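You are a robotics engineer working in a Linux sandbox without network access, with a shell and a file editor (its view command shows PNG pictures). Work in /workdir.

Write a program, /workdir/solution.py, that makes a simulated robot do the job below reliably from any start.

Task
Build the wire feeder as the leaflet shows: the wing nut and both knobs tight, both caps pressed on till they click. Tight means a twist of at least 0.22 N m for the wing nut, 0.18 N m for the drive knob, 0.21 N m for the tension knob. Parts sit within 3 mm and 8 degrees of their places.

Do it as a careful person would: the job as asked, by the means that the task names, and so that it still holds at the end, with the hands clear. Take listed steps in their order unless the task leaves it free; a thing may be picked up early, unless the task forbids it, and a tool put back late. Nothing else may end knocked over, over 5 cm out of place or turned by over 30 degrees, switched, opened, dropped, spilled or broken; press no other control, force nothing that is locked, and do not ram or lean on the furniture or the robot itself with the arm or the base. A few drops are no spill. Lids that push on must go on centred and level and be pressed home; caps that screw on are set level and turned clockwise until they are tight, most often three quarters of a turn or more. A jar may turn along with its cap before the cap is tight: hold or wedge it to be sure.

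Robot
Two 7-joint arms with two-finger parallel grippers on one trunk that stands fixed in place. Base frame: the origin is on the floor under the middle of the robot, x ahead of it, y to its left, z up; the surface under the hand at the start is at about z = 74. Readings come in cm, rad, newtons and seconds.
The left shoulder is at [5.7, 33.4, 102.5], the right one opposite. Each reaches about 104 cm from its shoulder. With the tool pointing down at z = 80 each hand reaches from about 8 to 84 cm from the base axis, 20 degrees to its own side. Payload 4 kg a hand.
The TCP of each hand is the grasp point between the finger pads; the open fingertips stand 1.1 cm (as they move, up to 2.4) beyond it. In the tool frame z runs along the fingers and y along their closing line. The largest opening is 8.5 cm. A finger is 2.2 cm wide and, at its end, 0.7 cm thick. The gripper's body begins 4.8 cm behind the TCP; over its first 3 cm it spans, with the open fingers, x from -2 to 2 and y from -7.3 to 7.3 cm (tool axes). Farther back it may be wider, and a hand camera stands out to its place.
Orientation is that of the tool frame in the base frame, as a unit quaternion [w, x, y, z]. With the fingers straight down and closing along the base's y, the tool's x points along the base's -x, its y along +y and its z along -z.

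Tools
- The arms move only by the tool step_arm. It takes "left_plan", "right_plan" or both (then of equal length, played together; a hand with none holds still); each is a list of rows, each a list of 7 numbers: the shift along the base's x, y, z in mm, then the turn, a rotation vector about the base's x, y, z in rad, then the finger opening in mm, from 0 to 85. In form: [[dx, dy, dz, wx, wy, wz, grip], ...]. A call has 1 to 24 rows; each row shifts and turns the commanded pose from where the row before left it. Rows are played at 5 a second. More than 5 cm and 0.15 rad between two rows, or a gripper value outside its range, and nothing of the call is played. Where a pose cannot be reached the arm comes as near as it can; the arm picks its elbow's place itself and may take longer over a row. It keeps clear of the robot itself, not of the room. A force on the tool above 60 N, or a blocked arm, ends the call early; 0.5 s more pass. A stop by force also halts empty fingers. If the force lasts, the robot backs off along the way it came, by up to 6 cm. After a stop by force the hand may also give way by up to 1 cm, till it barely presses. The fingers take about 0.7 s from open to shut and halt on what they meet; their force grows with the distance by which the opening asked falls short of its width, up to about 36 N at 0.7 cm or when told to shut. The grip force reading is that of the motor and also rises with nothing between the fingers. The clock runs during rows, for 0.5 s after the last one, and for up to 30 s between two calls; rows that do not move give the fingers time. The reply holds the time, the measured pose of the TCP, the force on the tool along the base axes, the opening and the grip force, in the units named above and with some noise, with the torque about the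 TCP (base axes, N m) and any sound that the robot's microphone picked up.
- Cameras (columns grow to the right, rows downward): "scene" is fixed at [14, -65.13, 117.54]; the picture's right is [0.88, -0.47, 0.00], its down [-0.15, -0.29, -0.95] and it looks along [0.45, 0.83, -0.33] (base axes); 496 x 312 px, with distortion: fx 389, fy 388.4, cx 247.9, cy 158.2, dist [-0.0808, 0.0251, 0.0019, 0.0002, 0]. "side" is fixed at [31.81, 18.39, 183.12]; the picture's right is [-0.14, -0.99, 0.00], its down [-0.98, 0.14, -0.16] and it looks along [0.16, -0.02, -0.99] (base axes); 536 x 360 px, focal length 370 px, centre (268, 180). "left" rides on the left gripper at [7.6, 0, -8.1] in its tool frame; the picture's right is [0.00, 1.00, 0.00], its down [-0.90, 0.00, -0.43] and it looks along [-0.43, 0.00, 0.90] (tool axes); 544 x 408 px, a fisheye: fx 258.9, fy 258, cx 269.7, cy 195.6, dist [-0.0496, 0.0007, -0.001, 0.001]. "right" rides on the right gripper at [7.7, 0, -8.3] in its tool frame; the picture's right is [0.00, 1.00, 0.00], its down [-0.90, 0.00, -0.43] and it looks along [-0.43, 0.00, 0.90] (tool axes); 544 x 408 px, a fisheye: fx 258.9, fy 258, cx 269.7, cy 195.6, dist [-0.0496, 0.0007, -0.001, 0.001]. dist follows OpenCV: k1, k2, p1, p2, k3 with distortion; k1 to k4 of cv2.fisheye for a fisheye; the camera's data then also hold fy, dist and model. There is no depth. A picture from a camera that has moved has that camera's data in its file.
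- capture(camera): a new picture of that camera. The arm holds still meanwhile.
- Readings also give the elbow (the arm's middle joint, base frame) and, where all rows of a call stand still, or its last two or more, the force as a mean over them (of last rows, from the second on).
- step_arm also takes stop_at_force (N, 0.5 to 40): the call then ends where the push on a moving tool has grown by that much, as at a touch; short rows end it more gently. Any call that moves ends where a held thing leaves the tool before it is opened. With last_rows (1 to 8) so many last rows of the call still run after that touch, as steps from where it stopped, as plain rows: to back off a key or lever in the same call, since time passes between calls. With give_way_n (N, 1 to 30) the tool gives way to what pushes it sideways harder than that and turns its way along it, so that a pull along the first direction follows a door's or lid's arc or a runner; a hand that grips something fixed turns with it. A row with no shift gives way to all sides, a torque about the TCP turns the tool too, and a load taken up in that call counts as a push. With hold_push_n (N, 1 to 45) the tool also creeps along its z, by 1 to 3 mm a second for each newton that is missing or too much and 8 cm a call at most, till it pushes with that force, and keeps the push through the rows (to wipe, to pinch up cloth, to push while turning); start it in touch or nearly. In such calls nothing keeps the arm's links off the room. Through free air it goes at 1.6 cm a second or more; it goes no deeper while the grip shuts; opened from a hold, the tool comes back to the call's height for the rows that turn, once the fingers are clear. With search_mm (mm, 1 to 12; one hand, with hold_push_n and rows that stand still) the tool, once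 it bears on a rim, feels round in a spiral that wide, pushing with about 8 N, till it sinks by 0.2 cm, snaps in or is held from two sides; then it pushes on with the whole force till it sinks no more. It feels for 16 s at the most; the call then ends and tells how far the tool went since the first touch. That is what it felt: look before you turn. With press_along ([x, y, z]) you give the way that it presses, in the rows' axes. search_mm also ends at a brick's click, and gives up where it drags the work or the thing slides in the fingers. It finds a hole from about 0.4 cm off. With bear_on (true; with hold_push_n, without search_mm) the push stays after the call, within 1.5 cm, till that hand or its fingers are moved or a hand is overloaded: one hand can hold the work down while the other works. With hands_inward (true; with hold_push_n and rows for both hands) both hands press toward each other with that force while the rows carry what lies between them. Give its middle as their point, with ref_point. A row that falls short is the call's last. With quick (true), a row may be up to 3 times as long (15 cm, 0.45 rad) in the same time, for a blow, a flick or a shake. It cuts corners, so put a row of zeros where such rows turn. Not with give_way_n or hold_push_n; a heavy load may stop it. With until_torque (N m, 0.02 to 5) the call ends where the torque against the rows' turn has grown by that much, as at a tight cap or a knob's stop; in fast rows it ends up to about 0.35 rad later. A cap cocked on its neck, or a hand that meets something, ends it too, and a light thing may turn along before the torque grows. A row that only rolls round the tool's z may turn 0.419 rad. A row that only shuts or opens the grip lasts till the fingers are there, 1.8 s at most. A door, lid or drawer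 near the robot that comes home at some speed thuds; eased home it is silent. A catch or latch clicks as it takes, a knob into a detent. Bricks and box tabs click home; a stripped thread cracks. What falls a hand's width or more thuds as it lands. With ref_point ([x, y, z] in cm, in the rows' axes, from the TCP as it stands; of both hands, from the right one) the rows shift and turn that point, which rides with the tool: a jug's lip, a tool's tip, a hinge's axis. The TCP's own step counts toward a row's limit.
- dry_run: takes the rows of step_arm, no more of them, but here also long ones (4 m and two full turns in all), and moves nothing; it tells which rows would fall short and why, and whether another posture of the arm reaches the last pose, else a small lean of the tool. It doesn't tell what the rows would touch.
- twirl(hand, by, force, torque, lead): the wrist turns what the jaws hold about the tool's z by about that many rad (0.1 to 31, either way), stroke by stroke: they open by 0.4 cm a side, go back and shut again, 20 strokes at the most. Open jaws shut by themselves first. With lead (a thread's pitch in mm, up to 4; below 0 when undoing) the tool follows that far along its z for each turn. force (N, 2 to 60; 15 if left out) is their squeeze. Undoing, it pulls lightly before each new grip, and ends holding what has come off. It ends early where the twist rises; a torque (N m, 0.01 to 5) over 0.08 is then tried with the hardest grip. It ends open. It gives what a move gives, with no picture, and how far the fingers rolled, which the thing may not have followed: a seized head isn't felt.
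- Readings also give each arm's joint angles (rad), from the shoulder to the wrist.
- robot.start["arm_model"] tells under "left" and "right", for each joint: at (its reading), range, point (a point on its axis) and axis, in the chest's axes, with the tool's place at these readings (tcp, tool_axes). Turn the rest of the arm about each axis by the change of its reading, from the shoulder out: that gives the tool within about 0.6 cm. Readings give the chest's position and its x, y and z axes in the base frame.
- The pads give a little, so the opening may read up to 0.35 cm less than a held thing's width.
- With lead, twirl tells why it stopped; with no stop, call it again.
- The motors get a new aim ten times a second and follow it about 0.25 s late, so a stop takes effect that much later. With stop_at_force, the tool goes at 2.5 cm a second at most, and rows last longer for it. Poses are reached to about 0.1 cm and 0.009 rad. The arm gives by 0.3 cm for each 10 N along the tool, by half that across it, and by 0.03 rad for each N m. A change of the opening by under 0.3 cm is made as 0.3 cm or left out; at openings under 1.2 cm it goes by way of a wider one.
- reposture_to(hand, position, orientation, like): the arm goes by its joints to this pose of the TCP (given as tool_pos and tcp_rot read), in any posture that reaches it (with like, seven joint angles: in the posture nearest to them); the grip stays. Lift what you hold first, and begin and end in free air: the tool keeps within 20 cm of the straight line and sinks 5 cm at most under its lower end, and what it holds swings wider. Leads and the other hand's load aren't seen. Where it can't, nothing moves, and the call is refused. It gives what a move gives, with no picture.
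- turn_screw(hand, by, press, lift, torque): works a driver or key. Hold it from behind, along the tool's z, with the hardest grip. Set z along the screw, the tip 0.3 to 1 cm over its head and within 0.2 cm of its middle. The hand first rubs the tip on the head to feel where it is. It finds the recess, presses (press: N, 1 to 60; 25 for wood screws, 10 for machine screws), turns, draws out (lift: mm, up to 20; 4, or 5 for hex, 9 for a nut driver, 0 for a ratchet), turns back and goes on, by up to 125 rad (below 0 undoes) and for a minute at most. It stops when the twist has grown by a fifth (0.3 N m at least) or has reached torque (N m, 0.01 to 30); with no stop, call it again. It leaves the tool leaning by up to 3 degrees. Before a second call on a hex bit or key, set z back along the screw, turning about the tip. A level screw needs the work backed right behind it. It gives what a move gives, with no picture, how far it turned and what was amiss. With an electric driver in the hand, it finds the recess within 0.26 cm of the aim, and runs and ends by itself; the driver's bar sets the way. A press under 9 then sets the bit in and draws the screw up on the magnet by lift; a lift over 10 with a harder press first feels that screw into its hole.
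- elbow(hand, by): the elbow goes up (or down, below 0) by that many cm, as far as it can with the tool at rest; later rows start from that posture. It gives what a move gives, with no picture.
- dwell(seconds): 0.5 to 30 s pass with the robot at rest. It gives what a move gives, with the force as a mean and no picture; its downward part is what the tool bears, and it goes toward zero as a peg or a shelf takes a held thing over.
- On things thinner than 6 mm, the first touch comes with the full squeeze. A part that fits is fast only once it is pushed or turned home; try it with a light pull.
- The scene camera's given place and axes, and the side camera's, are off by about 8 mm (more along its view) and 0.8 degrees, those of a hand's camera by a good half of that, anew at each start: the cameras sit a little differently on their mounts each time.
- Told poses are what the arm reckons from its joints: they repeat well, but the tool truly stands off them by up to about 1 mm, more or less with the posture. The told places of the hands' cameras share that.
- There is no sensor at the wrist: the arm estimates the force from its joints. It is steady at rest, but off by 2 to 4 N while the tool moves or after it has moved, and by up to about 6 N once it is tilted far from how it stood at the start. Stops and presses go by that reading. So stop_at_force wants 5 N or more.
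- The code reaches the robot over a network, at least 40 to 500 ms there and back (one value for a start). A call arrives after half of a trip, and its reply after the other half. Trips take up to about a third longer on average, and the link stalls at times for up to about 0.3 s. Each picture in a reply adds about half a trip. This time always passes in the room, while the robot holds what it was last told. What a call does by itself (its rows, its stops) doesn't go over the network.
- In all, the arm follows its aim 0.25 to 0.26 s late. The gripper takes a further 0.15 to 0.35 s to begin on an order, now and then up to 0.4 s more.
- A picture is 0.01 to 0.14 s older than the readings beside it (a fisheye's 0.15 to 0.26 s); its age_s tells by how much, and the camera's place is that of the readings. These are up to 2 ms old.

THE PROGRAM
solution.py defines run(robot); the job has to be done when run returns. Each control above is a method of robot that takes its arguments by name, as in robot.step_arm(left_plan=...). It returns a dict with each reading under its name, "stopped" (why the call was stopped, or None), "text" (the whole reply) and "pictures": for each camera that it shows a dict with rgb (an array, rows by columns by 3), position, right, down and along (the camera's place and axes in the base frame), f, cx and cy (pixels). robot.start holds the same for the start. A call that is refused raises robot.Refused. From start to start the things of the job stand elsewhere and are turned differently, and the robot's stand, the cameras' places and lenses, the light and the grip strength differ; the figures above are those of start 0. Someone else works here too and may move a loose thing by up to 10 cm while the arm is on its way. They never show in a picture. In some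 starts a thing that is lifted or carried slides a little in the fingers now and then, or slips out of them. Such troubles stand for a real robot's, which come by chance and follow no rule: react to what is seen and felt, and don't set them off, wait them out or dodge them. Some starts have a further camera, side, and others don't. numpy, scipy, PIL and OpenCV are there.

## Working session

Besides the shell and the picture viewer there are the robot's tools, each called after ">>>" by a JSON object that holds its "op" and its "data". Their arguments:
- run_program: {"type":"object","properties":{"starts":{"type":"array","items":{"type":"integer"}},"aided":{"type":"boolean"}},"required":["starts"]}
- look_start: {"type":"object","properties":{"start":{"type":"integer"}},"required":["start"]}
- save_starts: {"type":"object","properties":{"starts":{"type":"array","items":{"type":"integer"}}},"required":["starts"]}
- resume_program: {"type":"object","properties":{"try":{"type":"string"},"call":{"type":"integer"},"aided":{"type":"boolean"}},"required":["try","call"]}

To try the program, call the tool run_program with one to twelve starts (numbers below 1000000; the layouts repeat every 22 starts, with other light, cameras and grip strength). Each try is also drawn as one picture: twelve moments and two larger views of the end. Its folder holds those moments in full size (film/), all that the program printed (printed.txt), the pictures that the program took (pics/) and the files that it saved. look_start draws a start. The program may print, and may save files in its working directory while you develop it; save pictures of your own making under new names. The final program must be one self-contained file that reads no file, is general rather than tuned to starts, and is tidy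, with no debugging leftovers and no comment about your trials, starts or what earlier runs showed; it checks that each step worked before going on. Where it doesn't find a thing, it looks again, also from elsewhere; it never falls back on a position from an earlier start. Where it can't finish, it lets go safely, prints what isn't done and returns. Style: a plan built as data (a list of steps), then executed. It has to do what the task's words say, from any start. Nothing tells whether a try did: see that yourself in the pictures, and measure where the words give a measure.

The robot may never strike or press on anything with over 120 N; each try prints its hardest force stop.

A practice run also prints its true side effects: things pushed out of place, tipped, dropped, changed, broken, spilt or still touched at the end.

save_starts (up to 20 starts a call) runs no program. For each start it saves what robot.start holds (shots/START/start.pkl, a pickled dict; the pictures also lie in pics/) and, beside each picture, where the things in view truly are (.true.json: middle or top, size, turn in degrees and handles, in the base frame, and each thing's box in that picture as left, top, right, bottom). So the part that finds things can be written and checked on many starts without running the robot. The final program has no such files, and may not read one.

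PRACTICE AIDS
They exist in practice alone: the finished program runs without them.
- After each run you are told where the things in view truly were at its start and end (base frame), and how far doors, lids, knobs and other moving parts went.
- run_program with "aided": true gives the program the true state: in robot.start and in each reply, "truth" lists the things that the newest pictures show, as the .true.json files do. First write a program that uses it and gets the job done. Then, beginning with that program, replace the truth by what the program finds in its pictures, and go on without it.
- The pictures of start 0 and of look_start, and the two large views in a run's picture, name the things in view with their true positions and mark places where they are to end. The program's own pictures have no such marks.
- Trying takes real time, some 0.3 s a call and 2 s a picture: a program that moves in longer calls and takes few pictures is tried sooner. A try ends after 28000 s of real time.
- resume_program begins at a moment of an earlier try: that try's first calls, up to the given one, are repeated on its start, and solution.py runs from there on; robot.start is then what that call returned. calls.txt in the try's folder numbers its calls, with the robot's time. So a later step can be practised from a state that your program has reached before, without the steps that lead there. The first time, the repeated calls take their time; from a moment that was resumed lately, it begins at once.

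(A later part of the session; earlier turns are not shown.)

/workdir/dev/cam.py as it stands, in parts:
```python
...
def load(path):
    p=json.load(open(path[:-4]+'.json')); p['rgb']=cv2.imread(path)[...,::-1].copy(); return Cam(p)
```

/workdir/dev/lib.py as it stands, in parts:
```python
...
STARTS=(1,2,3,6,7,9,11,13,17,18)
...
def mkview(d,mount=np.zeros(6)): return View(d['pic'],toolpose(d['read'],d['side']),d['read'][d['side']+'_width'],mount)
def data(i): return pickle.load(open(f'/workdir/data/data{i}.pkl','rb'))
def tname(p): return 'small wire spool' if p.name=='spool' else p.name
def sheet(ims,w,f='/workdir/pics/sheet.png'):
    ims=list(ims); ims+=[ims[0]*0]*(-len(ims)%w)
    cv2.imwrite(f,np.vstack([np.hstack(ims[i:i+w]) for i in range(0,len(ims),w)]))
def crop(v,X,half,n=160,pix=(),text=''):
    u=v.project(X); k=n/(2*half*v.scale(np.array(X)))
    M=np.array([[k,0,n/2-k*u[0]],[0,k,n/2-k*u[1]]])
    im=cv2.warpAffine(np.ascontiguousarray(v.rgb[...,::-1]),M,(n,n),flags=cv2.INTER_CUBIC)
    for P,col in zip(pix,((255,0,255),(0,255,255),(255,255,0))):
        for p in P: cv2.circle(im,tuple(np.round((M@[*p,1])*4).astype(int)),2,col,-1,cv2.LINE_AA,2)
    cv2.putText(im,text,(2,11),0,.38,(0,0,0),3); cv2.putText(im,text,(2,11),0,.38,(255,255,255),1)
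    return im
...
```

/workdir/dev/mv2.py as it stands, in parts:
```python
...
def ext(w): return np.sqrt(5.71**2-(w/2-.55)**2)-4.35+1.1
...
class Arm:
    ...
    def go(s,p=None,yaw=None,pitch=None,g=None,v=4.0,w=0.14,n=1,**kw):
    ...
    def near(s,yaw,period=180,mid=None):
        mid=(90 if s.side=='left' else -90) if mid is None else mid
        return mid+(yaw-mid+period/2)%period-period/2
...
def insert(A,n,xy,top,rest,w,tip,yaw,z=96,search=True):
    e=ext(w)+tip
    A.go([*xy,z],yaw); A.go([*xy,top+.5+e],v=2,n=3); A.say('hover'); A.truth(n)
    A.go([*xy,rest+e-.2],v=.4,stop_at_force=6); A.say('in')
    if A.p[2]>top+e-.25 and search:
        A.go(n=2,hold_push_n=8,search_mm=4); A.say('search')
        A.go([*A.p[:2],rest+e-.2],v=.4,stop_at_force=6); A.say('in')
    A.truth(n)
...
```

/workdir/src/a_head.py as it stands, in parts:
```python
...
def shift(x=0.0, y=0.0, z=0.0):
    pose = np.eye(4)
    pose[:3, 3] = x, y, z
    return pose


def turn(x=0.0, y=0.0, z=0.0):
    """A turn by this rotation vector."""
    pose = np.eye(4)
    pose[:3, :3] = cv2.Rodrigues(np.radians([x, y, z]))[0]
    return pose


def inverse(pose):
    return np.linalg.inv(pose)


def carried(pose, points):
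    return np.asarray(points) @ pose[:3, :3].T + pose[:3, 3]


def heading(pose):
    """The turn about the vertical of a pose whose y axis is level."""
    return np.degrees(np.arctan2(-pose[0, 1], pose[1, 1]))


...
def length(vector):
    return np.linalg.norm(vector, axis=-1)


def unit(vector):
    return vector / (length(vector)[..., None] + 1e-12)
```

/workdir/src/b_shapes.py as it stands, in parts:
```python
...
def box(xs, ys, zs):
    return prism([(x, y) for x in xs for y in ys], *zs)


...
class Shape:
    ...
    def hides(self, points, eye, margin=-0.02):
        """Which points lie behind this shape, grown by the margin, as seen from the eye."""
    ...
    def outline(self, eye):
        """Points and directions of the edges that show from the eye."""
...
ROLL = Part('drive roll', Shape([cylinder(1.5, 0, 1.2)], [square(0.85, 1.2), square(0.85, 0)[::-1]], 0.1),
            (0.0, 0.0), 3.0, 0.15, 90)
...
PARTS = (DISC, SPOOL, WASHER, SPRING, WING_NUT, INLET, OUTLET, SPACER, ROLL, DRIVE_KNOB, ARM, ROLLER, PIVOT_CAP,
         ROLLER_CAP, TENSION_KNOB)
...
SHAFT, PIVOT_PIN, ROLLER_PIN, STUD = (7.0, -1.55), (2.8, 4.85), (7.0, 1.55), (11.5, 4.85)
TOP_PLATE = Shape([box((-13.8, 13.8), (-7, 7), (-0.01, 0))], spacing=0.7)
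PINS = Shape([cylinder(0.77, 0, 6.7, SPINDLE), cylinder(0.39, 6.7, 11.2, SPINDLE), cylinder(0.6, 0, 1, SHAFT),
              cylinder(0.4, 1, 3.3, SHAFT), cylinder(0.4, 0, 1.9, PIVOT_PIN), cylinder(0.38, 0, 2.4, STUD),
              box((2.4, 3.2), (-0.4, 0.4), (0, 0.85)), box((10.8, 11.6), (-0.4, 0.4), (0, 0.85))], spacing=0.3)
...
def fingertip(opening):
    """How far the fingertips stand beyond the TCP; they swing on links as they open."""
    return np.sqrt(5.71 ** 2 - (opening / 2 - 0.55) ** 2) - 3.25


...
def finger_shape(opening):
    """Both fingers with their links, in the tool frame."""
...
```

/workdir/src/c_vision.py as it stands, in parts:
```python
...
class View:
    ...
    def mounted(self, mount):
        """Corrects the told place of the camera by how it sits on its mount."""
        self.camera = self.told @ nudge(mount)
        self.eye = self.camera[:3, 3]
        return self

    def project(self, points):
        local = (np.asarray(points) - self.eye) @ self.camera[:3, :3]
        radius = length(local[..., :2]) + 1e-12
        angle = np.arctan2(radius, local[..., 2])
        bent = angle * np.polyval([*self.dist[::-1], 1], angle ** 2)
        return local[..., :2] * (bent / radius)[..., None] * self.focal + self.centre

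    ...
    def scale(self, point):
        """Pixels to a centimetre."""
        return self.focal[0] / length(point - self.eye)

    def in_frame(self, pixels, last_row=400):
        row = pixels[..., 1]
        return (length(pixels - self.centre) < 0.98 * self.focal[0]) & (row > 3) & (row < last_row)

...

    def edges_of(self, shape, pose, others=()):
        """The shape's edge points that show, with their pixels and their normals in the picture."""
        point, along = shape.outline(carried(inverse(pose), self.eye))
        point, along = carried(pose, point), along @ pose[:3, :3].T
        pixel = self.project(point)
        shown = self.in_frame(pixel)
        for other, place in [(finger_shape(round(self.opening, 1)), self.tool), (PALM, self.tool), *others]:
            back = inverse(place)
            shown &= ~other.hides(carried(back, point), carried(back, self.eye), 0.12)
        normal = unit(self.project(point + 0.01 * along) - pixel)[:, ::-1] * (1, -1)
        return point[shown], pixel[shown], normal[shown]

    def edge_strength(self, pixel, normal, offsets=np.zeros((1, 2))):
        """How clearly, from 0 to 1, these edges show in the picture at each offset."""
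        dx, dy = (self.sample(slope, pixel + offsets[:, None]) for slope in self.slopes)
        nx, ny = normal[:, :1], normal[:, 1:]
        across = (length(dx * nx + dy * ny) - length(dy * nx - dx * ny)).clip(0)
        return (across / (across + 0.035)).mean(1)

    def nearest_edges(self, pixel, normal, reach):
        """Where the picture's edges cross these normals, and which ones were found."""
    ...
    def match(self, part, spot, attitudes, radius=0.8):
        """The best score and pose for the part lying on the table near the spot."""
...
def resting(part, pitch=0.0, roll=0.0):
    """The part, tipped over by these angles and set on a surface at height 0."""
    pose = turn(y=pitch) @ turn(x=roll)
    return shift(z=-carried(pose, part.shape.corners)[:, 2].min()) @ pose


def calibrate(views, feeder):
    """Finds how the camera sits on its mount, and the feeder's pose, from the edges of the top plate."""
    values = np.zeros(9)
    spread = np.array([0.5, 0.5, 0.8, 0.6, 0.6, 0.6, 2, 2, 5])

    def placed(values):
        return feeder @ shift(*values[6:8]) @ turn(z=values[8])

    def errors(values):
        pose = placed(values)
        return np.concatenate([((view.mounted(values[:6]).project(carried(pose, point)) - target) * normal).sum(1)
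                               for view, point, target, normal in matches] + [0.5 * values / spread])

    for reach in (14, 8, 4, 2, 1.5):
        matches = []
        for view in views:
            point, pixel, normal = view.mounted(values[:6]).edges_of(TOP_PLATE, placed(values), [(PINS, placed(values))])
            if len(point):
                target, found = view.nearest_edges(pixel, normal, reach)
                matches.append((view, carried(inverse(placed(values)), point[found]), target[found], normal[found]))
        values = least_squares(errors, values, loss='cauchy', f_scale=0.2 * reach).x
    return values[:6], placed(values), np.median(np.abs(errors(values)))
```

View /workdir/pics/sheet.png

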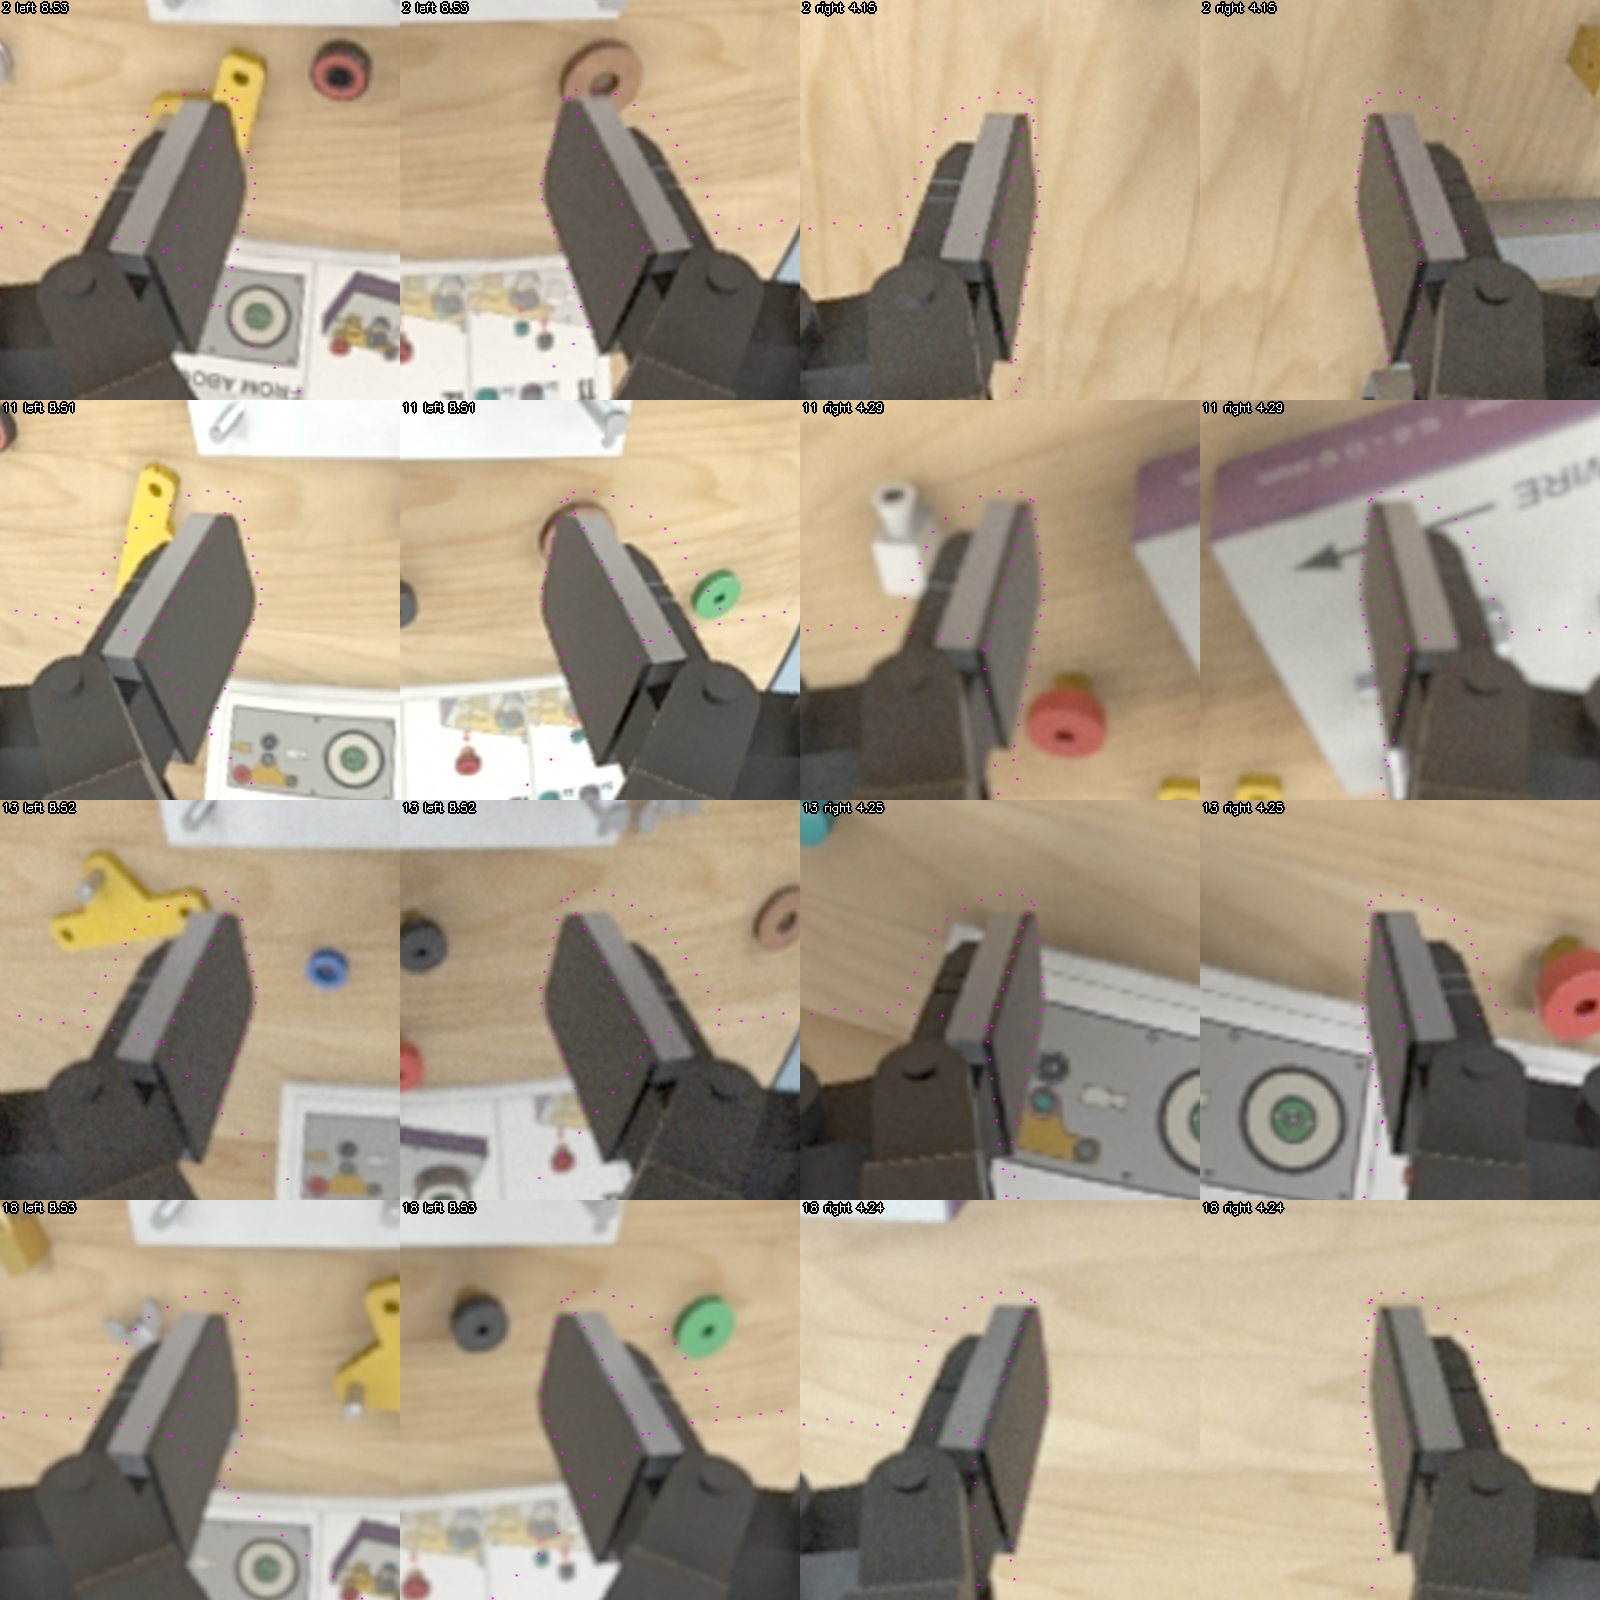

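```bash
cd /workdir; cat > dev/t_fing.py <<'EOF'
exec(open('/workdir/dev/lib.py').read())
cal=pickle.load(open('/workdir/data/cal.pkl','rb'))
def lines(w,x):
    dz,xn,xf,th,L,dw,dy=x; tip=fingertip(w)+dz; out=[]
    for sg in(-1,1):
        y=sg*(w/2+dw)+dy; y2=y+sg*th
        for a,b,n in(([xf,y,tip-.3],[xf,y,tip-3],8),([xn-.3,y,tip],[xf+.3,y,tip],6),([xn,y+sg*.15,tip],[xn,y2-sg*.15,tip],4),([xn,y2,tip-.15],[xn,y2,tip-.7],3),([xn,y+sg*.15,tip-L],[xn,y2-sg*.15,tip-L],2)):
            a=np.array(a);b=np.array(b); out+=[(a+(b-a)*t,unit(b-a)) for t in np.linspace(0,1,n)]
    return np.array(out).transpose(1,0,2)
def fitf(V,x,free):
    x=np.array(x,float)
    for reach in(5,3,2,1.5):
        M=[]
        for v in V:
            P,T=lines(v.opening,x); u=v.project(carried(v.tool,P)); n=unit(v.project(carried(v.tool,P+.01*T))-u)[:,::-1]*(1,-1)
            M.append((v,n,*v.nearest_edges(u,n,reach)))
        def f(y):
            z=x.copy(); z[free]=y
            return np.concatenate([((v.project(carried(v.tool,lines(v.opening,z)[0]))-t)*n).sum(1)[ok] for v,n,t,ok in M])
        r=least_squares(f,x[free],loss='cauchy',f_scale=.3); x[free]=r.x
    return x,np.median(abs(r.fun))
X=[];Y=[]
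for i in STARTS:
    D=data(i)
    for s in('left','right'):
        V=[mkview(d,cal[i,s][0]) for d in D if d['side']==s and d['tag'] in('cal','survey')]
        x,e=fitf(V,[-.2,1,-1.1,.6,3.7,0,0],[0,1,2,3,4,5,6]); X.append(x)
        V2=[mkview(d,cal[i,s][0]) for d in D if d['side']==s and d['read'][s+'_width']<4.7][:6]
        y,e2=fitf(V2,x,[0,1,2,3,4,5,6]); Y.append(y)
        print(i,s[0],x,round(e,2),y-x,round(e2,2))
print(np.median(X,0),np.std(X,0),np.median(Y,0),np.std(Y,0))
EOF
python3 dev/t_fing.py
cat > solution.py <<'EOF'
import sys; sys.path.insert(0,'/workdir/dev')
from mv2 import *
def run(robot):
    for s,c in(('left',[38,38]),('right',[38,-20])):
      A=Arm(robot,s); A.go([*c,85],A.near(0,360))
      for g in(0,20,50,85):
        A.go([*c,74.6+ext(g/10)],g=g,n=4); A.go([*c,73.2+ext(g/10)],v=.08,stop_at_force=5); z=A.p[2]
        r=robot.dwell(seconds=1); print(s,g,round(z-74,2),round(ext(g/10),2),r[s+'_tool_pos'],r[s+'_ft_force'],r[s+'_width'])
        A.go(n=5,hold_push_n=5); print('   ',A.p[2]-74,A.last[s+'_ft_force']); A.go([*c,79])
      A.go([*c,100])
EOF
```

```text
1 l [ 18033497.64 -14084207.48 -17625343.45   1756285.07   7418529.78   8961138.86   -358166.01] 0.24 [ 5.60e+08 -4.35e+08 -5.61e+08  5.86e+07  2.30e+08  2.77e+08 -1.32e+07] 0.3
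1 r [ 7123671.7  -5225051.69 -6501842.39   617594.71  2659944.87  3200245.85   356769.8 ] 0.26 [-7123672.4   5225052.06  6501840.85  -617593.64 -2659940.99 -3200243.41  -356769.66] 0.57
2 l [ 58563303.16 -42608605.91 -52867408.54   5012080.76  21424178.23  25987229.37   2074105.26] 0.35 [ 1.02e+09 -7.20e+08 -9.31e+08  1.06e+08  3.72e+08  4.41e+08  4.87e+07] 0.41
2 r [ 3.17e+08 -2.36e+08 -3.01e+08  2.92e+07  1.28e+08  1.54e+08  1.12e+07] 0.55 [ 5.68e+08 -4.18e+08 -5.47e+08  4.27e+07  2.15e+08  2.77e+08  2.19e+07] 0.44
3 l [ 129.75 -100.8  -129.68   13.38   56.88   64.03   -5.86] 0.35 [ 1.16e+08 -9.08e+07 -1.15e+08  9.43e+06  4.45e+07  5.63e+07 -5.83e+06] 0.11
3 r [ 43.62 -32.46 -43.53   5.12  20.87  20.86  -0.46] 0.3 [-44.84  33.26  41.95  -4.27 -17.6  -19.07   0.51] 0.63
6 l [ 132.16  -95.01 -121.57   11.76   51.69   58.02   -3.39] 0.28 [-70.15  50.1   64.34  -5.45 -26.86 -29.55   1.49] 0.37
6 r [ 290.91 -224.91 -283.82   27.21  118.42  137.96    8.6 ] 0.24 [-291.18  225.27  282.04  -26.27 -114.55 -135.41   -8.57] 0.52
7 l [ 239.61 -174.9  -221.2    22.15   97.52  112.66    1.29] 0.27 [-238.33  173.87  218.08  -21.24  -93.29 -109.41   -1.36] 0.19
7 r [ 346.21 -278.26 -346.36   34.67  152.43  170.41   -3.37] 0.38 [-347.88  279.42  345.91  -33.99 -148.94 -168.49    3.28] 0.69
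9 l [ 501.14 -380.82 -477.8    42.99  212.37  227.19    9.4 ] 0.25 [ 6332.89 -4835.75 -6170.13   508.21  2522.14  2842.62   169.84] 0.1
9 r [ 105.58  -78.16 -100.38    9.94   43.04   47.53   -0.89] 0.29 [ 29768382.89 -22374442.64 -27748358.02   2681227.42  10184842.27  12846792.28   -349809.56] 0.2
11 l [ 46.04 -29.86 -41.75   5.05  21.68  21.89  -1.79] 0.31 [ 312.52 -201.34 -249.28   30.97  116.79  129.95  -14.08] 0.09
11 r [ 41.05 -30.58 -41.1    4.67  22.05  19.31  -1.05] 0.28 [ 37841553.57 -29008840.63 -36431781.22   3492378.34  15979567.34  15943892.08   -651328.57] 0.28
13 l [ 47.22 -31.76 -43.17   5.    21.05  21.16   1.55] 0.27 [ 4.06 -2.03 -2.01  0.37  1.27  1.19  0.7 ] 0.28
13 r [ 14.26  -8.24 -12.86   1.96   8.22   5.73  -0.29] 0.28 [-18.51  11.17  14.43  -1.45  -5.73  -5.41   0.48] 0.72
17 l [ 69.09 -51.63 -66.69   6.76  29.93  30.55   1.35] 0.31 [ 47.96 -33.96 -40.69   1.47  16.37  19.6    1.41] 0.11
17 r [ 18.53 -13.47 -19.18   2.51  10.51   8.4   -0.15] 0.26 [-15.51  11.43  15.21  -1.31  -5.4   -5.81   0.17] 0.43
18 l [ 2.88e+08 -1.88e+08 -2.33e+08  2.26e+07  9.67e+07  1.18e+08  1.19e+07] 0.39 [ 2.50e+08 -1.58e+08 -2.04e+08  1.41e+07  1.02e+08  1.03e+08  6.81e+06] 0.26
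18 r [ 425410.3  -306852.74 -396426.24   39914.53  166957.56  201810.39  -24716.72] 0.35 [-425413.68  306855.08  396427.15  -39913.75 -166954.88 -201809.09   24716.82] 0.63
[ 185.88 -137.85 -175.44   17.76   77.2    88.34   -0.22] [90443478.5  63625616.11 80532760.88  7807823.06 33917079.21 40967821.12  3467537.69] [ 89.53 -65.25 -82.3    7.27  35.57  39.31   0.04] [3.21e+08 2.31e+08 2.98e+08 3.02e+07 1.21e+08 1.46e+08 1.40e+07]
```

>>> {"op": "run_program", "data": {"starts": [0]}}

```text
start 0: the program ran to its end; ended at 73 s after 44 calls; force stops 0; side effects: none; picture: runs/014_start0/film.png
truly, at the start (base frame, cm): brake disc middle [40.3, 30.3, 74.5], turned -179.0 degrees; small wire spool middle [56.2, 44.1, 76.9], turned -16.0 degrees; spool washer middle [69.3, 25.9, 74.5], turned -46.0 degrees; brake spring middle [46.9, 13.7, 75.0], turned 3.0 degrees; inlet guide middle [67.0, -16.9, 75.3], turned -168.0 degrees; outlet guide middle [48.8, -5.3, 75.3], turned -91.0 degrees; shaft spacer middle [44.7, 5.2, 74.5], turned 1.0 degrees; drive roll middle [52.6, -12.9, 74.6], turned 166.0 degrees; pressure arm middle [75.1, 13.4, 75.5], turned 118.0 degrees; pressure roller middle [63.0, -10.1, 74.6], turned 114.0 degrees; wing nut middle [66.9, 37.9, 74.8], turned 132.0 degrees; drive knob middle [69.9, -10.5, 75.4], turned 75.0 degrees; roller cap middle [71.2, 1.2, 74.7], turned -7.0 degrees; pivot cap middle [34.8, -2.1, 74.8], turned -73.0 degrees; tension knob middle [78.2, -13.6, 75.5], turned 135.0 degrees; feeder base middle [57.0, 14.0, 82.0], turned -90.0 degrees
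truly, at the end (base frame, cm): brake disc middle [40.3, 30.3, 74.5], turned -179.0 degrees; small wire spool middle [56.2, 44.1, 76.9], turned -16.0 degrees; spool washer middle [69.3, 25.9, 74.5], turned -46.0 degrees; brake spring middle [46.9, 13.7, 75.0], turned 3.0 degrees; inlet guide middle [67.0, -16.9, 75.3], turned -168.0 degrees; outlet guide middle [48.8, -5.3, 75.3], turned -91.0 degrees; shaft spacer middle [44.7, 5.2, 74.5], turned 1.0 degrees; drive roll middle [52.6, -12.9, 74.6], turned 166.0 degrees; pressure arm middle [75.1, 13.4, 75.5], turned 118.0 degrees; pressure roller middle [63.0, -10.1, 74.6], turned 114.0 degrees; wing nut middle [66.9, 37.9, 74.8], turned 132.0 degrees; drive knob middle [69.9, -10.5, 75.4], turned 75.0 degrees; roller cap middle [71.2, 1.2, 74.7], turned -7.0 degrees; pivot cap middle [34.8, -2.1, 74.8], turned -73.0 degrees; tension knob middle [78.2, -13.6, 75.5], turned 135.0 degrees; short tube middle [54.3, -23.7, 75.2], turned 0.0 degrees
left 0 2.37 2.43 [38.05, 38.04, 76.37] [0.7, 1.2, 0.4] 0.0
    2.3700000000000045 [-0.2, 1.3, 5.8]
left 20 2.39 2.44 [37.99, 37.97, 76.39] [-0.4, 0.9, 0.4] 2.0
    2.3799999999999955 [-1.4, 0.9, 6.0]
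left 50 2.09 2.12 [38.0, 38.02, 76.09] [1.2, 0.5, 0.9] 4.99
    2.0799999999999983 [0.3, 0.3, 6.2]
left 85 1.08 1.1 [37.99, 37.99, 75.08] [2.6, 2.2, 2.5] 8.51
    1.0799999999999983 [2.4, 2.4, 5.3]
right 0 2.38 2.43 [37.99, -19.96, 76.38] [-0.1, 1.6, -1.2] 0.0
    2.3700000000000045 [-0.8, 0.5, 4.2]
right 20 2.44 2.44 [38.05, -20.0, 76.44] [-2.0, -0.3, -0.6] 2.0
    2.430000000000007 [-1.3, -0.7, 5.8]
right 50 2.1 2.12 [37.99, -19.96, 76.1] [-0.2, 1.2, -1.0] 4.99
    2.0900000000000034 [-0.5, 2.1, 3.9]
right 85 1.09 1.1 [38.0, -20.03, 75.09] [-1.1, 0.3, 1.3] 8.51
    1.0699999999999932 [-1.5, 0.6, 5.0]
```

```bash
cd /workdir; sed -i 's/\[0,1,2,3,4,5,6\]/[0,1,2,3,4,6]/g' dev/t_fing.py; python3 dev/t_fing.py
```

```text
1 l [-0.06  0.91 -1.18  0.91  3.84  0.   -0.02] 0.43 [ 0.03 -0.09  0.01 -0.15  0.06  0.   -0.03] 0.26
1 r [-0.01  0.79 -1.17  0.83  3.56  0.    0.05] 0.42 [ 0.04 -0.05 -0.05 -0.04 -0.01  0.   -0.01] 0.34
2 l [-0.23  0.9  -1.02  0.86  3.52  0.   -0.02] 0.44 [ 0.22 -0.12 -0.19  0.12  0.05  0.    0.07] 0.28
2 r [-0.18  0.91 -1.05  0.88  3.54  0.    0.06] 0.63 [ 0.01 -0.12 -0.13 -0.13 -0.02  0.    0.03] 0.56
3 l [-0.12  0.93 -1.04  0.8   3.61  0.    0.  ] 0.46 [ 0.19 -0.13 -0.11 -0.02  0.13  0.    0.03] 0.23
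3 r [-0.14  0.78 -1.13  0.88  3.58  0.    0.06] 0.48 [ 0.01  0.05 -0.02 -0.12 -0.02  0.   -0.01] 0.26
6 l [-0.14  0.91 -1.12  0.87  3.66  0.    0.  ] 0.74 [ 0.02 -0.15 -0.11 -0.11 -0.13  0.   -0.04] 0.23
6 r [-0.06  0.84 -1.14  0.84  3.54  0.    0.01] 0.52 [ 0.    0.03  0.04 -0.09 -0.01  0.   -0.05] 0.41
7 l [-0.08  0.96 -1.16  0.75  3.65  0.   -0.02] 0.37 [ 0.03 -0.11 -0.    0.   -0.1   0.   -0.08] 0.11
7 r [ 0.04  0.81 -1.11  0.89  3.76  0.   -0.02] 0.4 [ 0.05  0.   -0.03 -0.12 -0.21  0.   -0.07] 0.37
9 l [-0.09  0.99 -0.95  0.85  3.8   0.    0.05] 0.39 [-0.08  0.08 -0.1  -0.16 -0.2   0.    0.07] 0.22
9 r [-0.06  0.89 -1.09  0.84  3.56  0.    0.05] 0.55 [-0.02  0.05  0.07 -0.08 -0.03  0.   -0.05] 0.27
11 l [-0.13  0.75 -1.2   0.88  3.55  0.   -0.06] 0.53 [-0.02  0.02 -0.05 -0.13  0.01  0.    0.02] 0.49
11 r [-0.09  0.94 -0.98  0.86  3.85  0.    0.03] 0.49 [ 0.01  0.02 -0.05 -0.11  0.07  0.    0.04] 0.32
13 l [-0.12  0.9  -1.17  0.74  3.58  0.    0.03] 0.53 [ 0.05 -0.1  -0.02  0.03 -0.07  0.    0.01] 0.29
13 r [-0.09  0.84 -1.12  0.84  3.53  0.    0.07] 0.29 [ 0.01 -0.04 -0.01 -0.09 -0.02  0.   -0.03] 0.3
17 l [-0.07  0.81 -1.    0.93  3.71  0.    0.01] 0.43 [ 0.09 -0.08 -0.19 -0.06 -0.23  0.    0.04] 0.29
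17 r [-0.15  0.85 -1.08  0.84  3.55  0.    0.04] 0.38 [-0.01 -0.01 -0.02 -0.07 -0.02  0.    0.02] 0.4
18 l [-0.21  0.86 -1.11  0.83  3.51  0.    0.02] 0.32 [-0.06  0.03 -0.03 -0.09 -0.01  0.   -0.  ] 0.2
18 r [-0.08  0.9  -1.03  0.84  3.54  0.    0.06] 0.53 [-0.07  0.02 -0.02 -0.08 -0.05  0.    0.02] 0.34
[-0.09  0.89 -1.11  0.85  3.57  0.    0.02] [0.06 0.06 0.07 0.04 0.11 0.   0.03] [-0.07  0.82 -1.15  0.76  3.54  0.    0.04] [0.09 0.08 0.07 0.06 0.12 0.   0.06]
```

```bash
cd /workdir; cat > dev/t_plate.py <<'EOF'
exec(open('/workdir/dev/lib.py').read())
cal=pickle.load(open('/workdir/data/cal.pkl','rb'))
X=[]; ims=[]
for i in STARTS:
    D=data(i)
    for s in('left','right'):
        m,F=cal[i,s]; V=[mkview(d,m) for d in D if d['side']==s and d['tag'] in('cal','survey')]
        M=[]
        for v in V:
            P,u,n=v.edges_of(TOP_PLATE,F,[(PINS,F)])
            if len(P)==0: continue
            t,ok=v.nearest_edges(u,n,2); P=carried(inverse(F),P); e=carried(inverse(F),v.eye)
            side=abs(abs(P[:,1])-7)<.01; out=np.where(side,e[1]*np.sign(P[:,1])>7.5,e[0]*np.sign(P[:,0])>14.3)
            M.append((v,P[ok],t[ok],n[ok],out[ok],side[ok]))
        def f(x):
            G=F@shift(*x[6:8])@turn(z=x[8]); r=[]
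            for v,P,t,n,out,side in M:
                Q=P*[1+x[9]/13.8,1+x[10]/7,1]; Q[out,2]-=x[11]
                r.append(((v.mounted(m+x[:6]).project(carried(G,Q))-t)*n).sum(1))
            return np.concatenate(r+[x*.3])
        r=least_squares(f,np.zeros(12),loss='cauchy',f_scale=.3); X.append(r.x)
print(np.median(X,0),np.std(X,0))
# bias of close-ups in the tool frame
E=[]
for i in STARTS:
    for d in data(i):
        p=[p for p in PARTS if tname(p)==d['tag'] and p in(WASHER,DISC,SPACER,ROLL,ROLLER,TENSION_KNOB,DRIVE_KNOB)]; t=[t for t in d['truth'] if t['name']==d['tag']]
        if not p or not t or abs(d['pitch'])>1: continue
        p=p[0]; t=t[0]; v=mkview(d,cal[i,d['side']][0]); s,P=v.match(p,np.array(t['centre']),[resting(p)])
        e=(carried(P,p.shape.middle)-t['centre'])@v.tool[:3,:3]; Q=v.fit(p.shape,P,SLIDE+LIFT)
        E.append((v.tool[2,3],e[0],e[1],Q[2,3]-74,PARTS.index(p)))
E=np.array(E)
for m in(E[:,0]<83,E[:,0]>85): print(m.sum(),E[m].mean(0),E[m].std(0))
for k in set(E[:,4]): print(PARTS[int(k)].name,E[E[:,4]==k].mean(0),E[E[:,4]==k].std(0))
D=data(2); d=[d for d in D if d['tag']=='brake spring'][0]
for d in D:
    if d['tag'] in('cal','survey'): continue
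    m,F=cal[2,d['side']]; v=mkview(d,m)
    for c in([13.8,7,0],[-13.8,7,0],[13.8,-7,0],[-13.8,-7,0]):
        X=carried(F,c); u=v.project(X)
        if v.in_frame(u,215) and u[1]>25 and v.scale(X)>13 and len(ims)<8: ims.append(crop(v,X,2,300,[v.edges_of(TOP_PLATE,F)[1]]))
sheet(ims,4)
EOF
python3 dev/t_plate.py
```

```text
[ 0.   -0.03  0.11 -0.03  0.01 -0.    0.01 -0.    0.01 -0.05 -0.05  0.14] [0.05 0.09 0.08 0.14 0.1  0.02 0.03 0.01 0.05 0.05 0.03 0.11]
42 [81.32 -0.09  0.01  0.05  6.98] [0.05 0.1  0.09 0.32 4.81]
51 [87.31 -0.05  0.01 -0.01  7.37] [0.05 0.1  0.08 0.48 4.55]
brake disc [84.32 -0.06  0.03  0.18  0.  ] [2.99 0.09 0.08 0.14 0.  ]
spool washer [84.34 -0.08 -0.03 -0.02  2.  ] [3.01 0.1  0.1  0.13 0.  ]
shaft spacer [84.85  0.    0.02 -0.12  7.  ] [2.66 0.09 0.06 0.2  0.  ]
drive roll [84.55 -0.07  0.01 -0.88  8.  ] [2.85 0.11 0.12 0.39 0.  ]
drive knob [84.73 -0.12  0.02  0.21  9.  ] [2.75 0.11 0.09 0.13 0.  ]
pressure roller [84.64 -0.06  0.01  0.42 11.  ] [2.8  0.08 0.07 0.16 0.  ]
tension knob [84.55 -0.11  0.02  0.   14.  ] [2.89 0.11 0.07 0.14 0.  ]
```

View /workdir/pics/sheet.png

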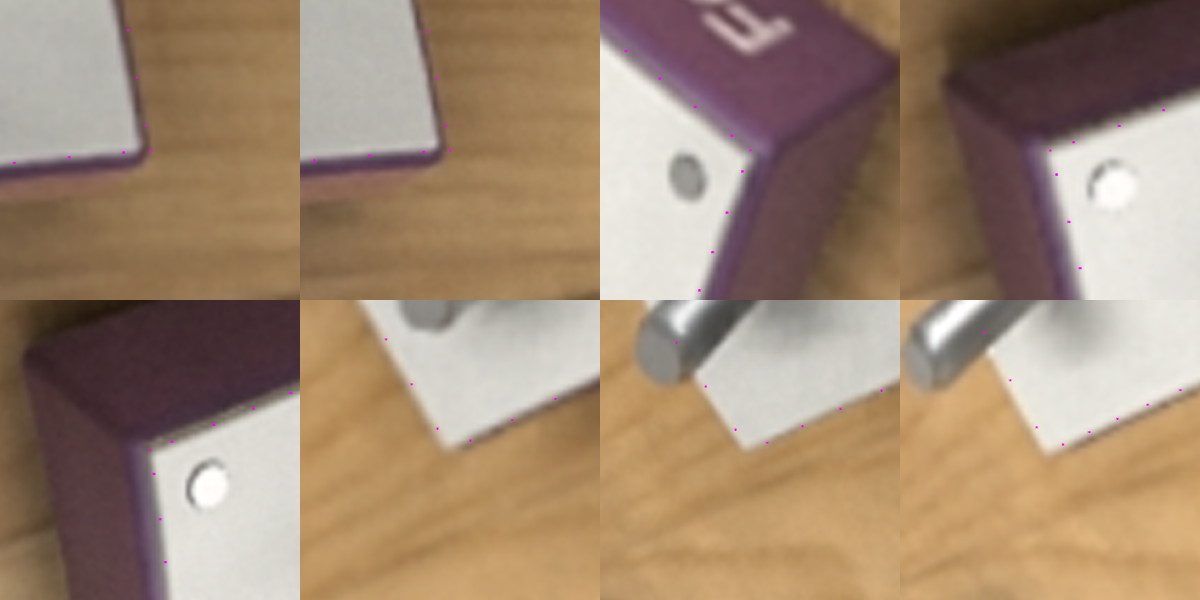

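```bash
cd /workdir; python3 - <<'EOF'
s=open('src/c_vision.py').read()
a=s.index('def calibrate')
s=s[:a]+'''def calibrate(views, feeder):
    """Finds how the camera sits on its mount, and the feeder's pose, from the top plate and the finger pads."""
    values = np.zeros(10)
    spread = np.array([0.5, 0.5, 0.8, 0.6, 0.6, 0.6, 2, 2, 0.2, 5])

    def placed(values):
        return feeder @ shift(*values[6:9]) @ turn(z=values[9])

    def errors(values):
        pose = placed(values)
        misses = [((view.mounted(values[:6]).project(carried(pose if on_plate else view.tool, point)) - target)
                   * normal).sum(1) for view, on_plate, point, target, normal in matches]
        return np.concatenate(misses + [0.5 * values / spread])

    for stage, reach in enumerate((14, 8, 4, 3, 2, 1.5)):
        matches, pose = [], placed(values)
        for view in views:
            view.mounted(values[:6])
            point, pixel, normal = view.edges_of(TOP_PLATE, pose, [(PINS, pose)])
            seen = [(True, carried(inverse(pose), point), pixel, normal, reach)]
            if stage > 2:
                point, along = pad_edges(view.opening)
                seen.append((False, point, *view.pixels_and_normals(view.tool, point, along), 1.5 * reach))
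            for on_plate, point, pixel, normal, within in seen:
                if len(point):
                    target, found = view.nearest_edges(pixel, normal, within)
                    matches.append((view, on_plate, point[found], target[found], normal[found]))
        values = least_squares(errors, values, loss='cauchy', f_scale=0.3 * reach).x
    return values[:6], placed(values), np.median(np.abs(errors(values)))

'''
a=s.index('    def edges_of'); b=s.index('    def edge_strength')
s=s[:a]+'''    def pixels_and_normals(self, pose, point, along):
        pixel = self.project(carried(pose, point))
        return pixel, unit(self.project(carried(pose, point + 0.01 * along)) - pixel)[:, ::-1] * (1, -1)

    def edges_of(self, shape, pose, others=()):
        """The shape's edge points that show, with their pixels and their normals in the picture."""
        point, along = shape.outline(carried(inverse(pose), self.eye))
        pixel, normal = self.pixels_and_normals(pose, point, along)
        point, shown = carried(pose, point), self.in_frame(pixel)
        for other, place in [(finger_shape(round(self.opening, 1)), self.tool), (PALM, self.tool), *others]:
            back = inverse(place)
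            shown &= ~other.hides(carried(back, point), carried(back, self.eye), 0.1)
        return point[shown], pixel[shown], normal[shown]

'''+s[b:]
open('src/c_vision.py','w').write(s)
s=open('src/b_shapes.py').read()
s=s.replace("box((-13.8, 13.8), (-7, 7), (-0.01, 0))","box((-13.78, 13.78), (-6.97, 6.97), (-0.01, 0))")
s=s.replace('''PALM = ''','''def pad_edges(opening):
    """Points and directions of those edges of the finger pads that stand out in a hand's picture."""
    inner, tip = opening / 2, fingertip(opening) - 0.03
    path = np.array([(-1, inner, tip - 3.2), (-1, inner, tip), (1, inner, tip), (1, inner + 0.75, tip)])
    samples = [((a + (b - a) * part) * (1, side, 1), unit(b - a) * (1, side, 1))
               for side in (1, -1) for a, b in zip(path, path[1:]) for part in np.linspace(0.25, 0.75, 6)]
    return np.array(samples).transpose(1, 0, 2)


PALM = ''')
open('src/b_shapes.py','w').write(s)
EOF
cat > dev/t_cal.py <<'EOF'
exec(open('/workdir/dev/lib.py').read())
out={}; old=pickle.load(open('/workdir/data/cal.pkl','rb')); X=[]
for i in STARTS:
    D=data(i); b=[t for d in D for t in d['truth'] if t['name']=='feeder base'][0]
    F=shift(*b['centre'][:2],TABLE+PLATE)@turn(z=b['yaw'])
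    for s in('left','right'):
        V=[mkview(d) for d in D if d['side']==s and d['tag'] in('cal','survey')]
        m,f,e=calibrate(V,F@shift(.4,-.3)@turn(z=1)); out[i,s]=m,f
        X.append([*f[:3,3]-F[:3,3],heading(f)+90,e])
        # where narrow fingers appear
        V2=[mkview(d,m) for d in D if d['side']==s and d['read'][s+'_width']<5.7][:8]; r=[]
        for v in V2:
            u,n=v.pixels_and_normals(v.tool,*pad_edges(v.opening)); t,ok=v.nearest_edges(u,n,3); r.append(((t-u)*n).sum(1).reshape(6,6))
        X[-1]+=list(np.median(np.array(r),axis=(0,2)))
X=np.array(X); print(X.mean(0),X.std(0),abs(X).max(0),sep='\n')
pickle.dump(out,open('/workdir/data/cal.pkl','wb'))
EOF
python3 dev/t_cal.py
cat > dev/t_dim.py <<'EOF'
exec(open('/workdir/dev/lib.py').read())
cal=pickle.load(open('/workdir/data/cal.pkl','rb')); G={}; E=[]
for i in STARTS:
    for d in data(i):
        p=[p for p in PARTS if tname(p)==d['tag'] and p.period in(0,90)]; t=[t for t in d['truth'] if t['name']==d['tag']]
        if not p or not t or abs(d['pitch'])>1: continue
        p=p[0]; t=t[0]; v=mkview(d,cal[i,d['side']][0]); s,P=v.match(p,np.array(t['centre']),[resting(p)])
        if s<.3: continue
        e=(carried(P,p.shape.middle)-t['centre'])@v.tool[:3,:3]; E.append((v.tool[2,3],e[0],e[1]))
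        if v.tool[2,3]>86 : continue
        X,u,n=v.edges_of(p.shape,P); tt,ok=v.nearest_edges(u,n,2.5); L=carried(inverse(P),X)
        rad=unit(L*[1,1,0])@P[:3,:3].T; k=((v.project(X+.01*rad)-u)*n).sum(1)*100; res=((tt-u)*n).sum(1)/k
        fr=(unit((v.eye-X)*[1,1,0])*rad).sum(1)
        for l,r,o,f in zip(L,res,ok,fr):
            if o: G.setdefault(p.name,{}).setdefault((round(float(length(l[:2])),1) if p is not ROLL or length(l[:2])>1 else .5,round(float(l[2]),1)),{}).setdefault('n' if f>.6 else 'f' if f<-.6 else 's',[]).append(r)
E=np.array(E)
for m in(E[:,0]<83,E[:,0]>85): print(m.sum(),E[m].mean(0),E[m].std(0))
for n,g in G.items(): print(n,'; '.join(f"r{k[0]} z{k[1]}: "+' '.join(f'{a}{np.median(b):+.2f}' for a,b in sorted(h.items())) for k,h in sorted(g.items()) if sum(map(len,h.values()))>30))
EOF
python3 dev/t_dim.py
```

```text
[-0.03  0.02  0.39  0.02  0.25  0.34  0.03 -0.61 -0.45 -0.13  0.64]
[0.06 0.1  2.19 0.09 0.06 0.89 0.91 0.61 0.86 0.89 0.6 ]
[0.15 0.25 9.73 0.21 0.37 2.29 2.25 2.05 2.25 2.03 1.86]
55 [81.31  0.    0.01] [0.05 0.17 0.1 ]
86 [87.55  0.01  0.01] [1.42 0.15 0.09]
drive knob r0.3 z2.8: f+0.03 n+0.08 s+0.05; r0.7 z0.0: n-0.05 s-0.02; r1.3 z1.4: n-0.00 s+0.02; r1.3 z2.8: f-0.01 n-0.01 s+0.04
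brake disc r0.8 z1.0: f+0.03 n+0.02 s+0.02; r2.2 z0.0: n+0.01 s+0.01; r2.2 z1.0: f+0.01 n-0.00 s+0.02
spool r0.8 z5.8: f+0.03 n-0.01 s-0.00; r1.7 z4.2: n-0.05 s-0.03; r1.7 z5.8: f-0.01 n-0.09 s+0.02; r2.1 z4.2: f+0.17 n-0.02 s+0.07; r4.2 z4.2: f+0.14 n-0.10 s-0.02; r5.0 z0.0: n+0.01 s+0.01; r5.0 z0.4: n+0.06 s+0.03; r5.0 z3.8: n-0.03 s+0.01; r5.0 z4.2: f+0.18 n+0.01 s+0.05
spool washer r0.4 z1.0: f+0.04 n+0.05 s+0.05; r1.8 z0.0: n+0.02 s+0.02; r1.8 z1.0: f-0.01 n-0.02 s-0.02
drive roll r0.5 z1.2: f+0.03 n+0.00 s+0.01; r1.5 z0.0: n-0.02 s-0.03; r1.5 z1.2: f-0.09 n-0.02 s-0.08
brake spring r0.6 z2.0: f+0.05 n+0.07 s+0.07; r0.9 z0.0: n-0.06 s-0.01; r0.9 z2.0: f-0.07 n-0.02 s-0.02
pressure roller r0.5 z1.2: f+0.03 n+0.05 s+0.03; r1.1 z1.2: f+0.04 n+0.04 s+0.04; r1.4 z0.0: n+0.01 s+0.00; r1.4 z1.2: f+0.00 n-0.03 s+0.02
roller cap r0.8 z0.0: n+0.03 s+0.01; r0.8 z1.0: f+0.03 s+0.03
tension knob r0.4 z3.0: f+0.02 n+0.07 s+0.04; r1.6 z1.5: n-0.07 s-0.01; r1.6 z3.0: f-0.01 n+0.02 s+0.00
shaft spacer r0.6 z1.0: f+0.02 n+0.03 s+0.03; r1.1 z0.0: n-0.00 s-0.00; r1.1 z1.0: f-0.02 n-0.04 s-0.02
pivot cap r1.0 z0.0: n+0.02 s+0.01; r1.0 z1.2: f+0.04 s+0.02
```

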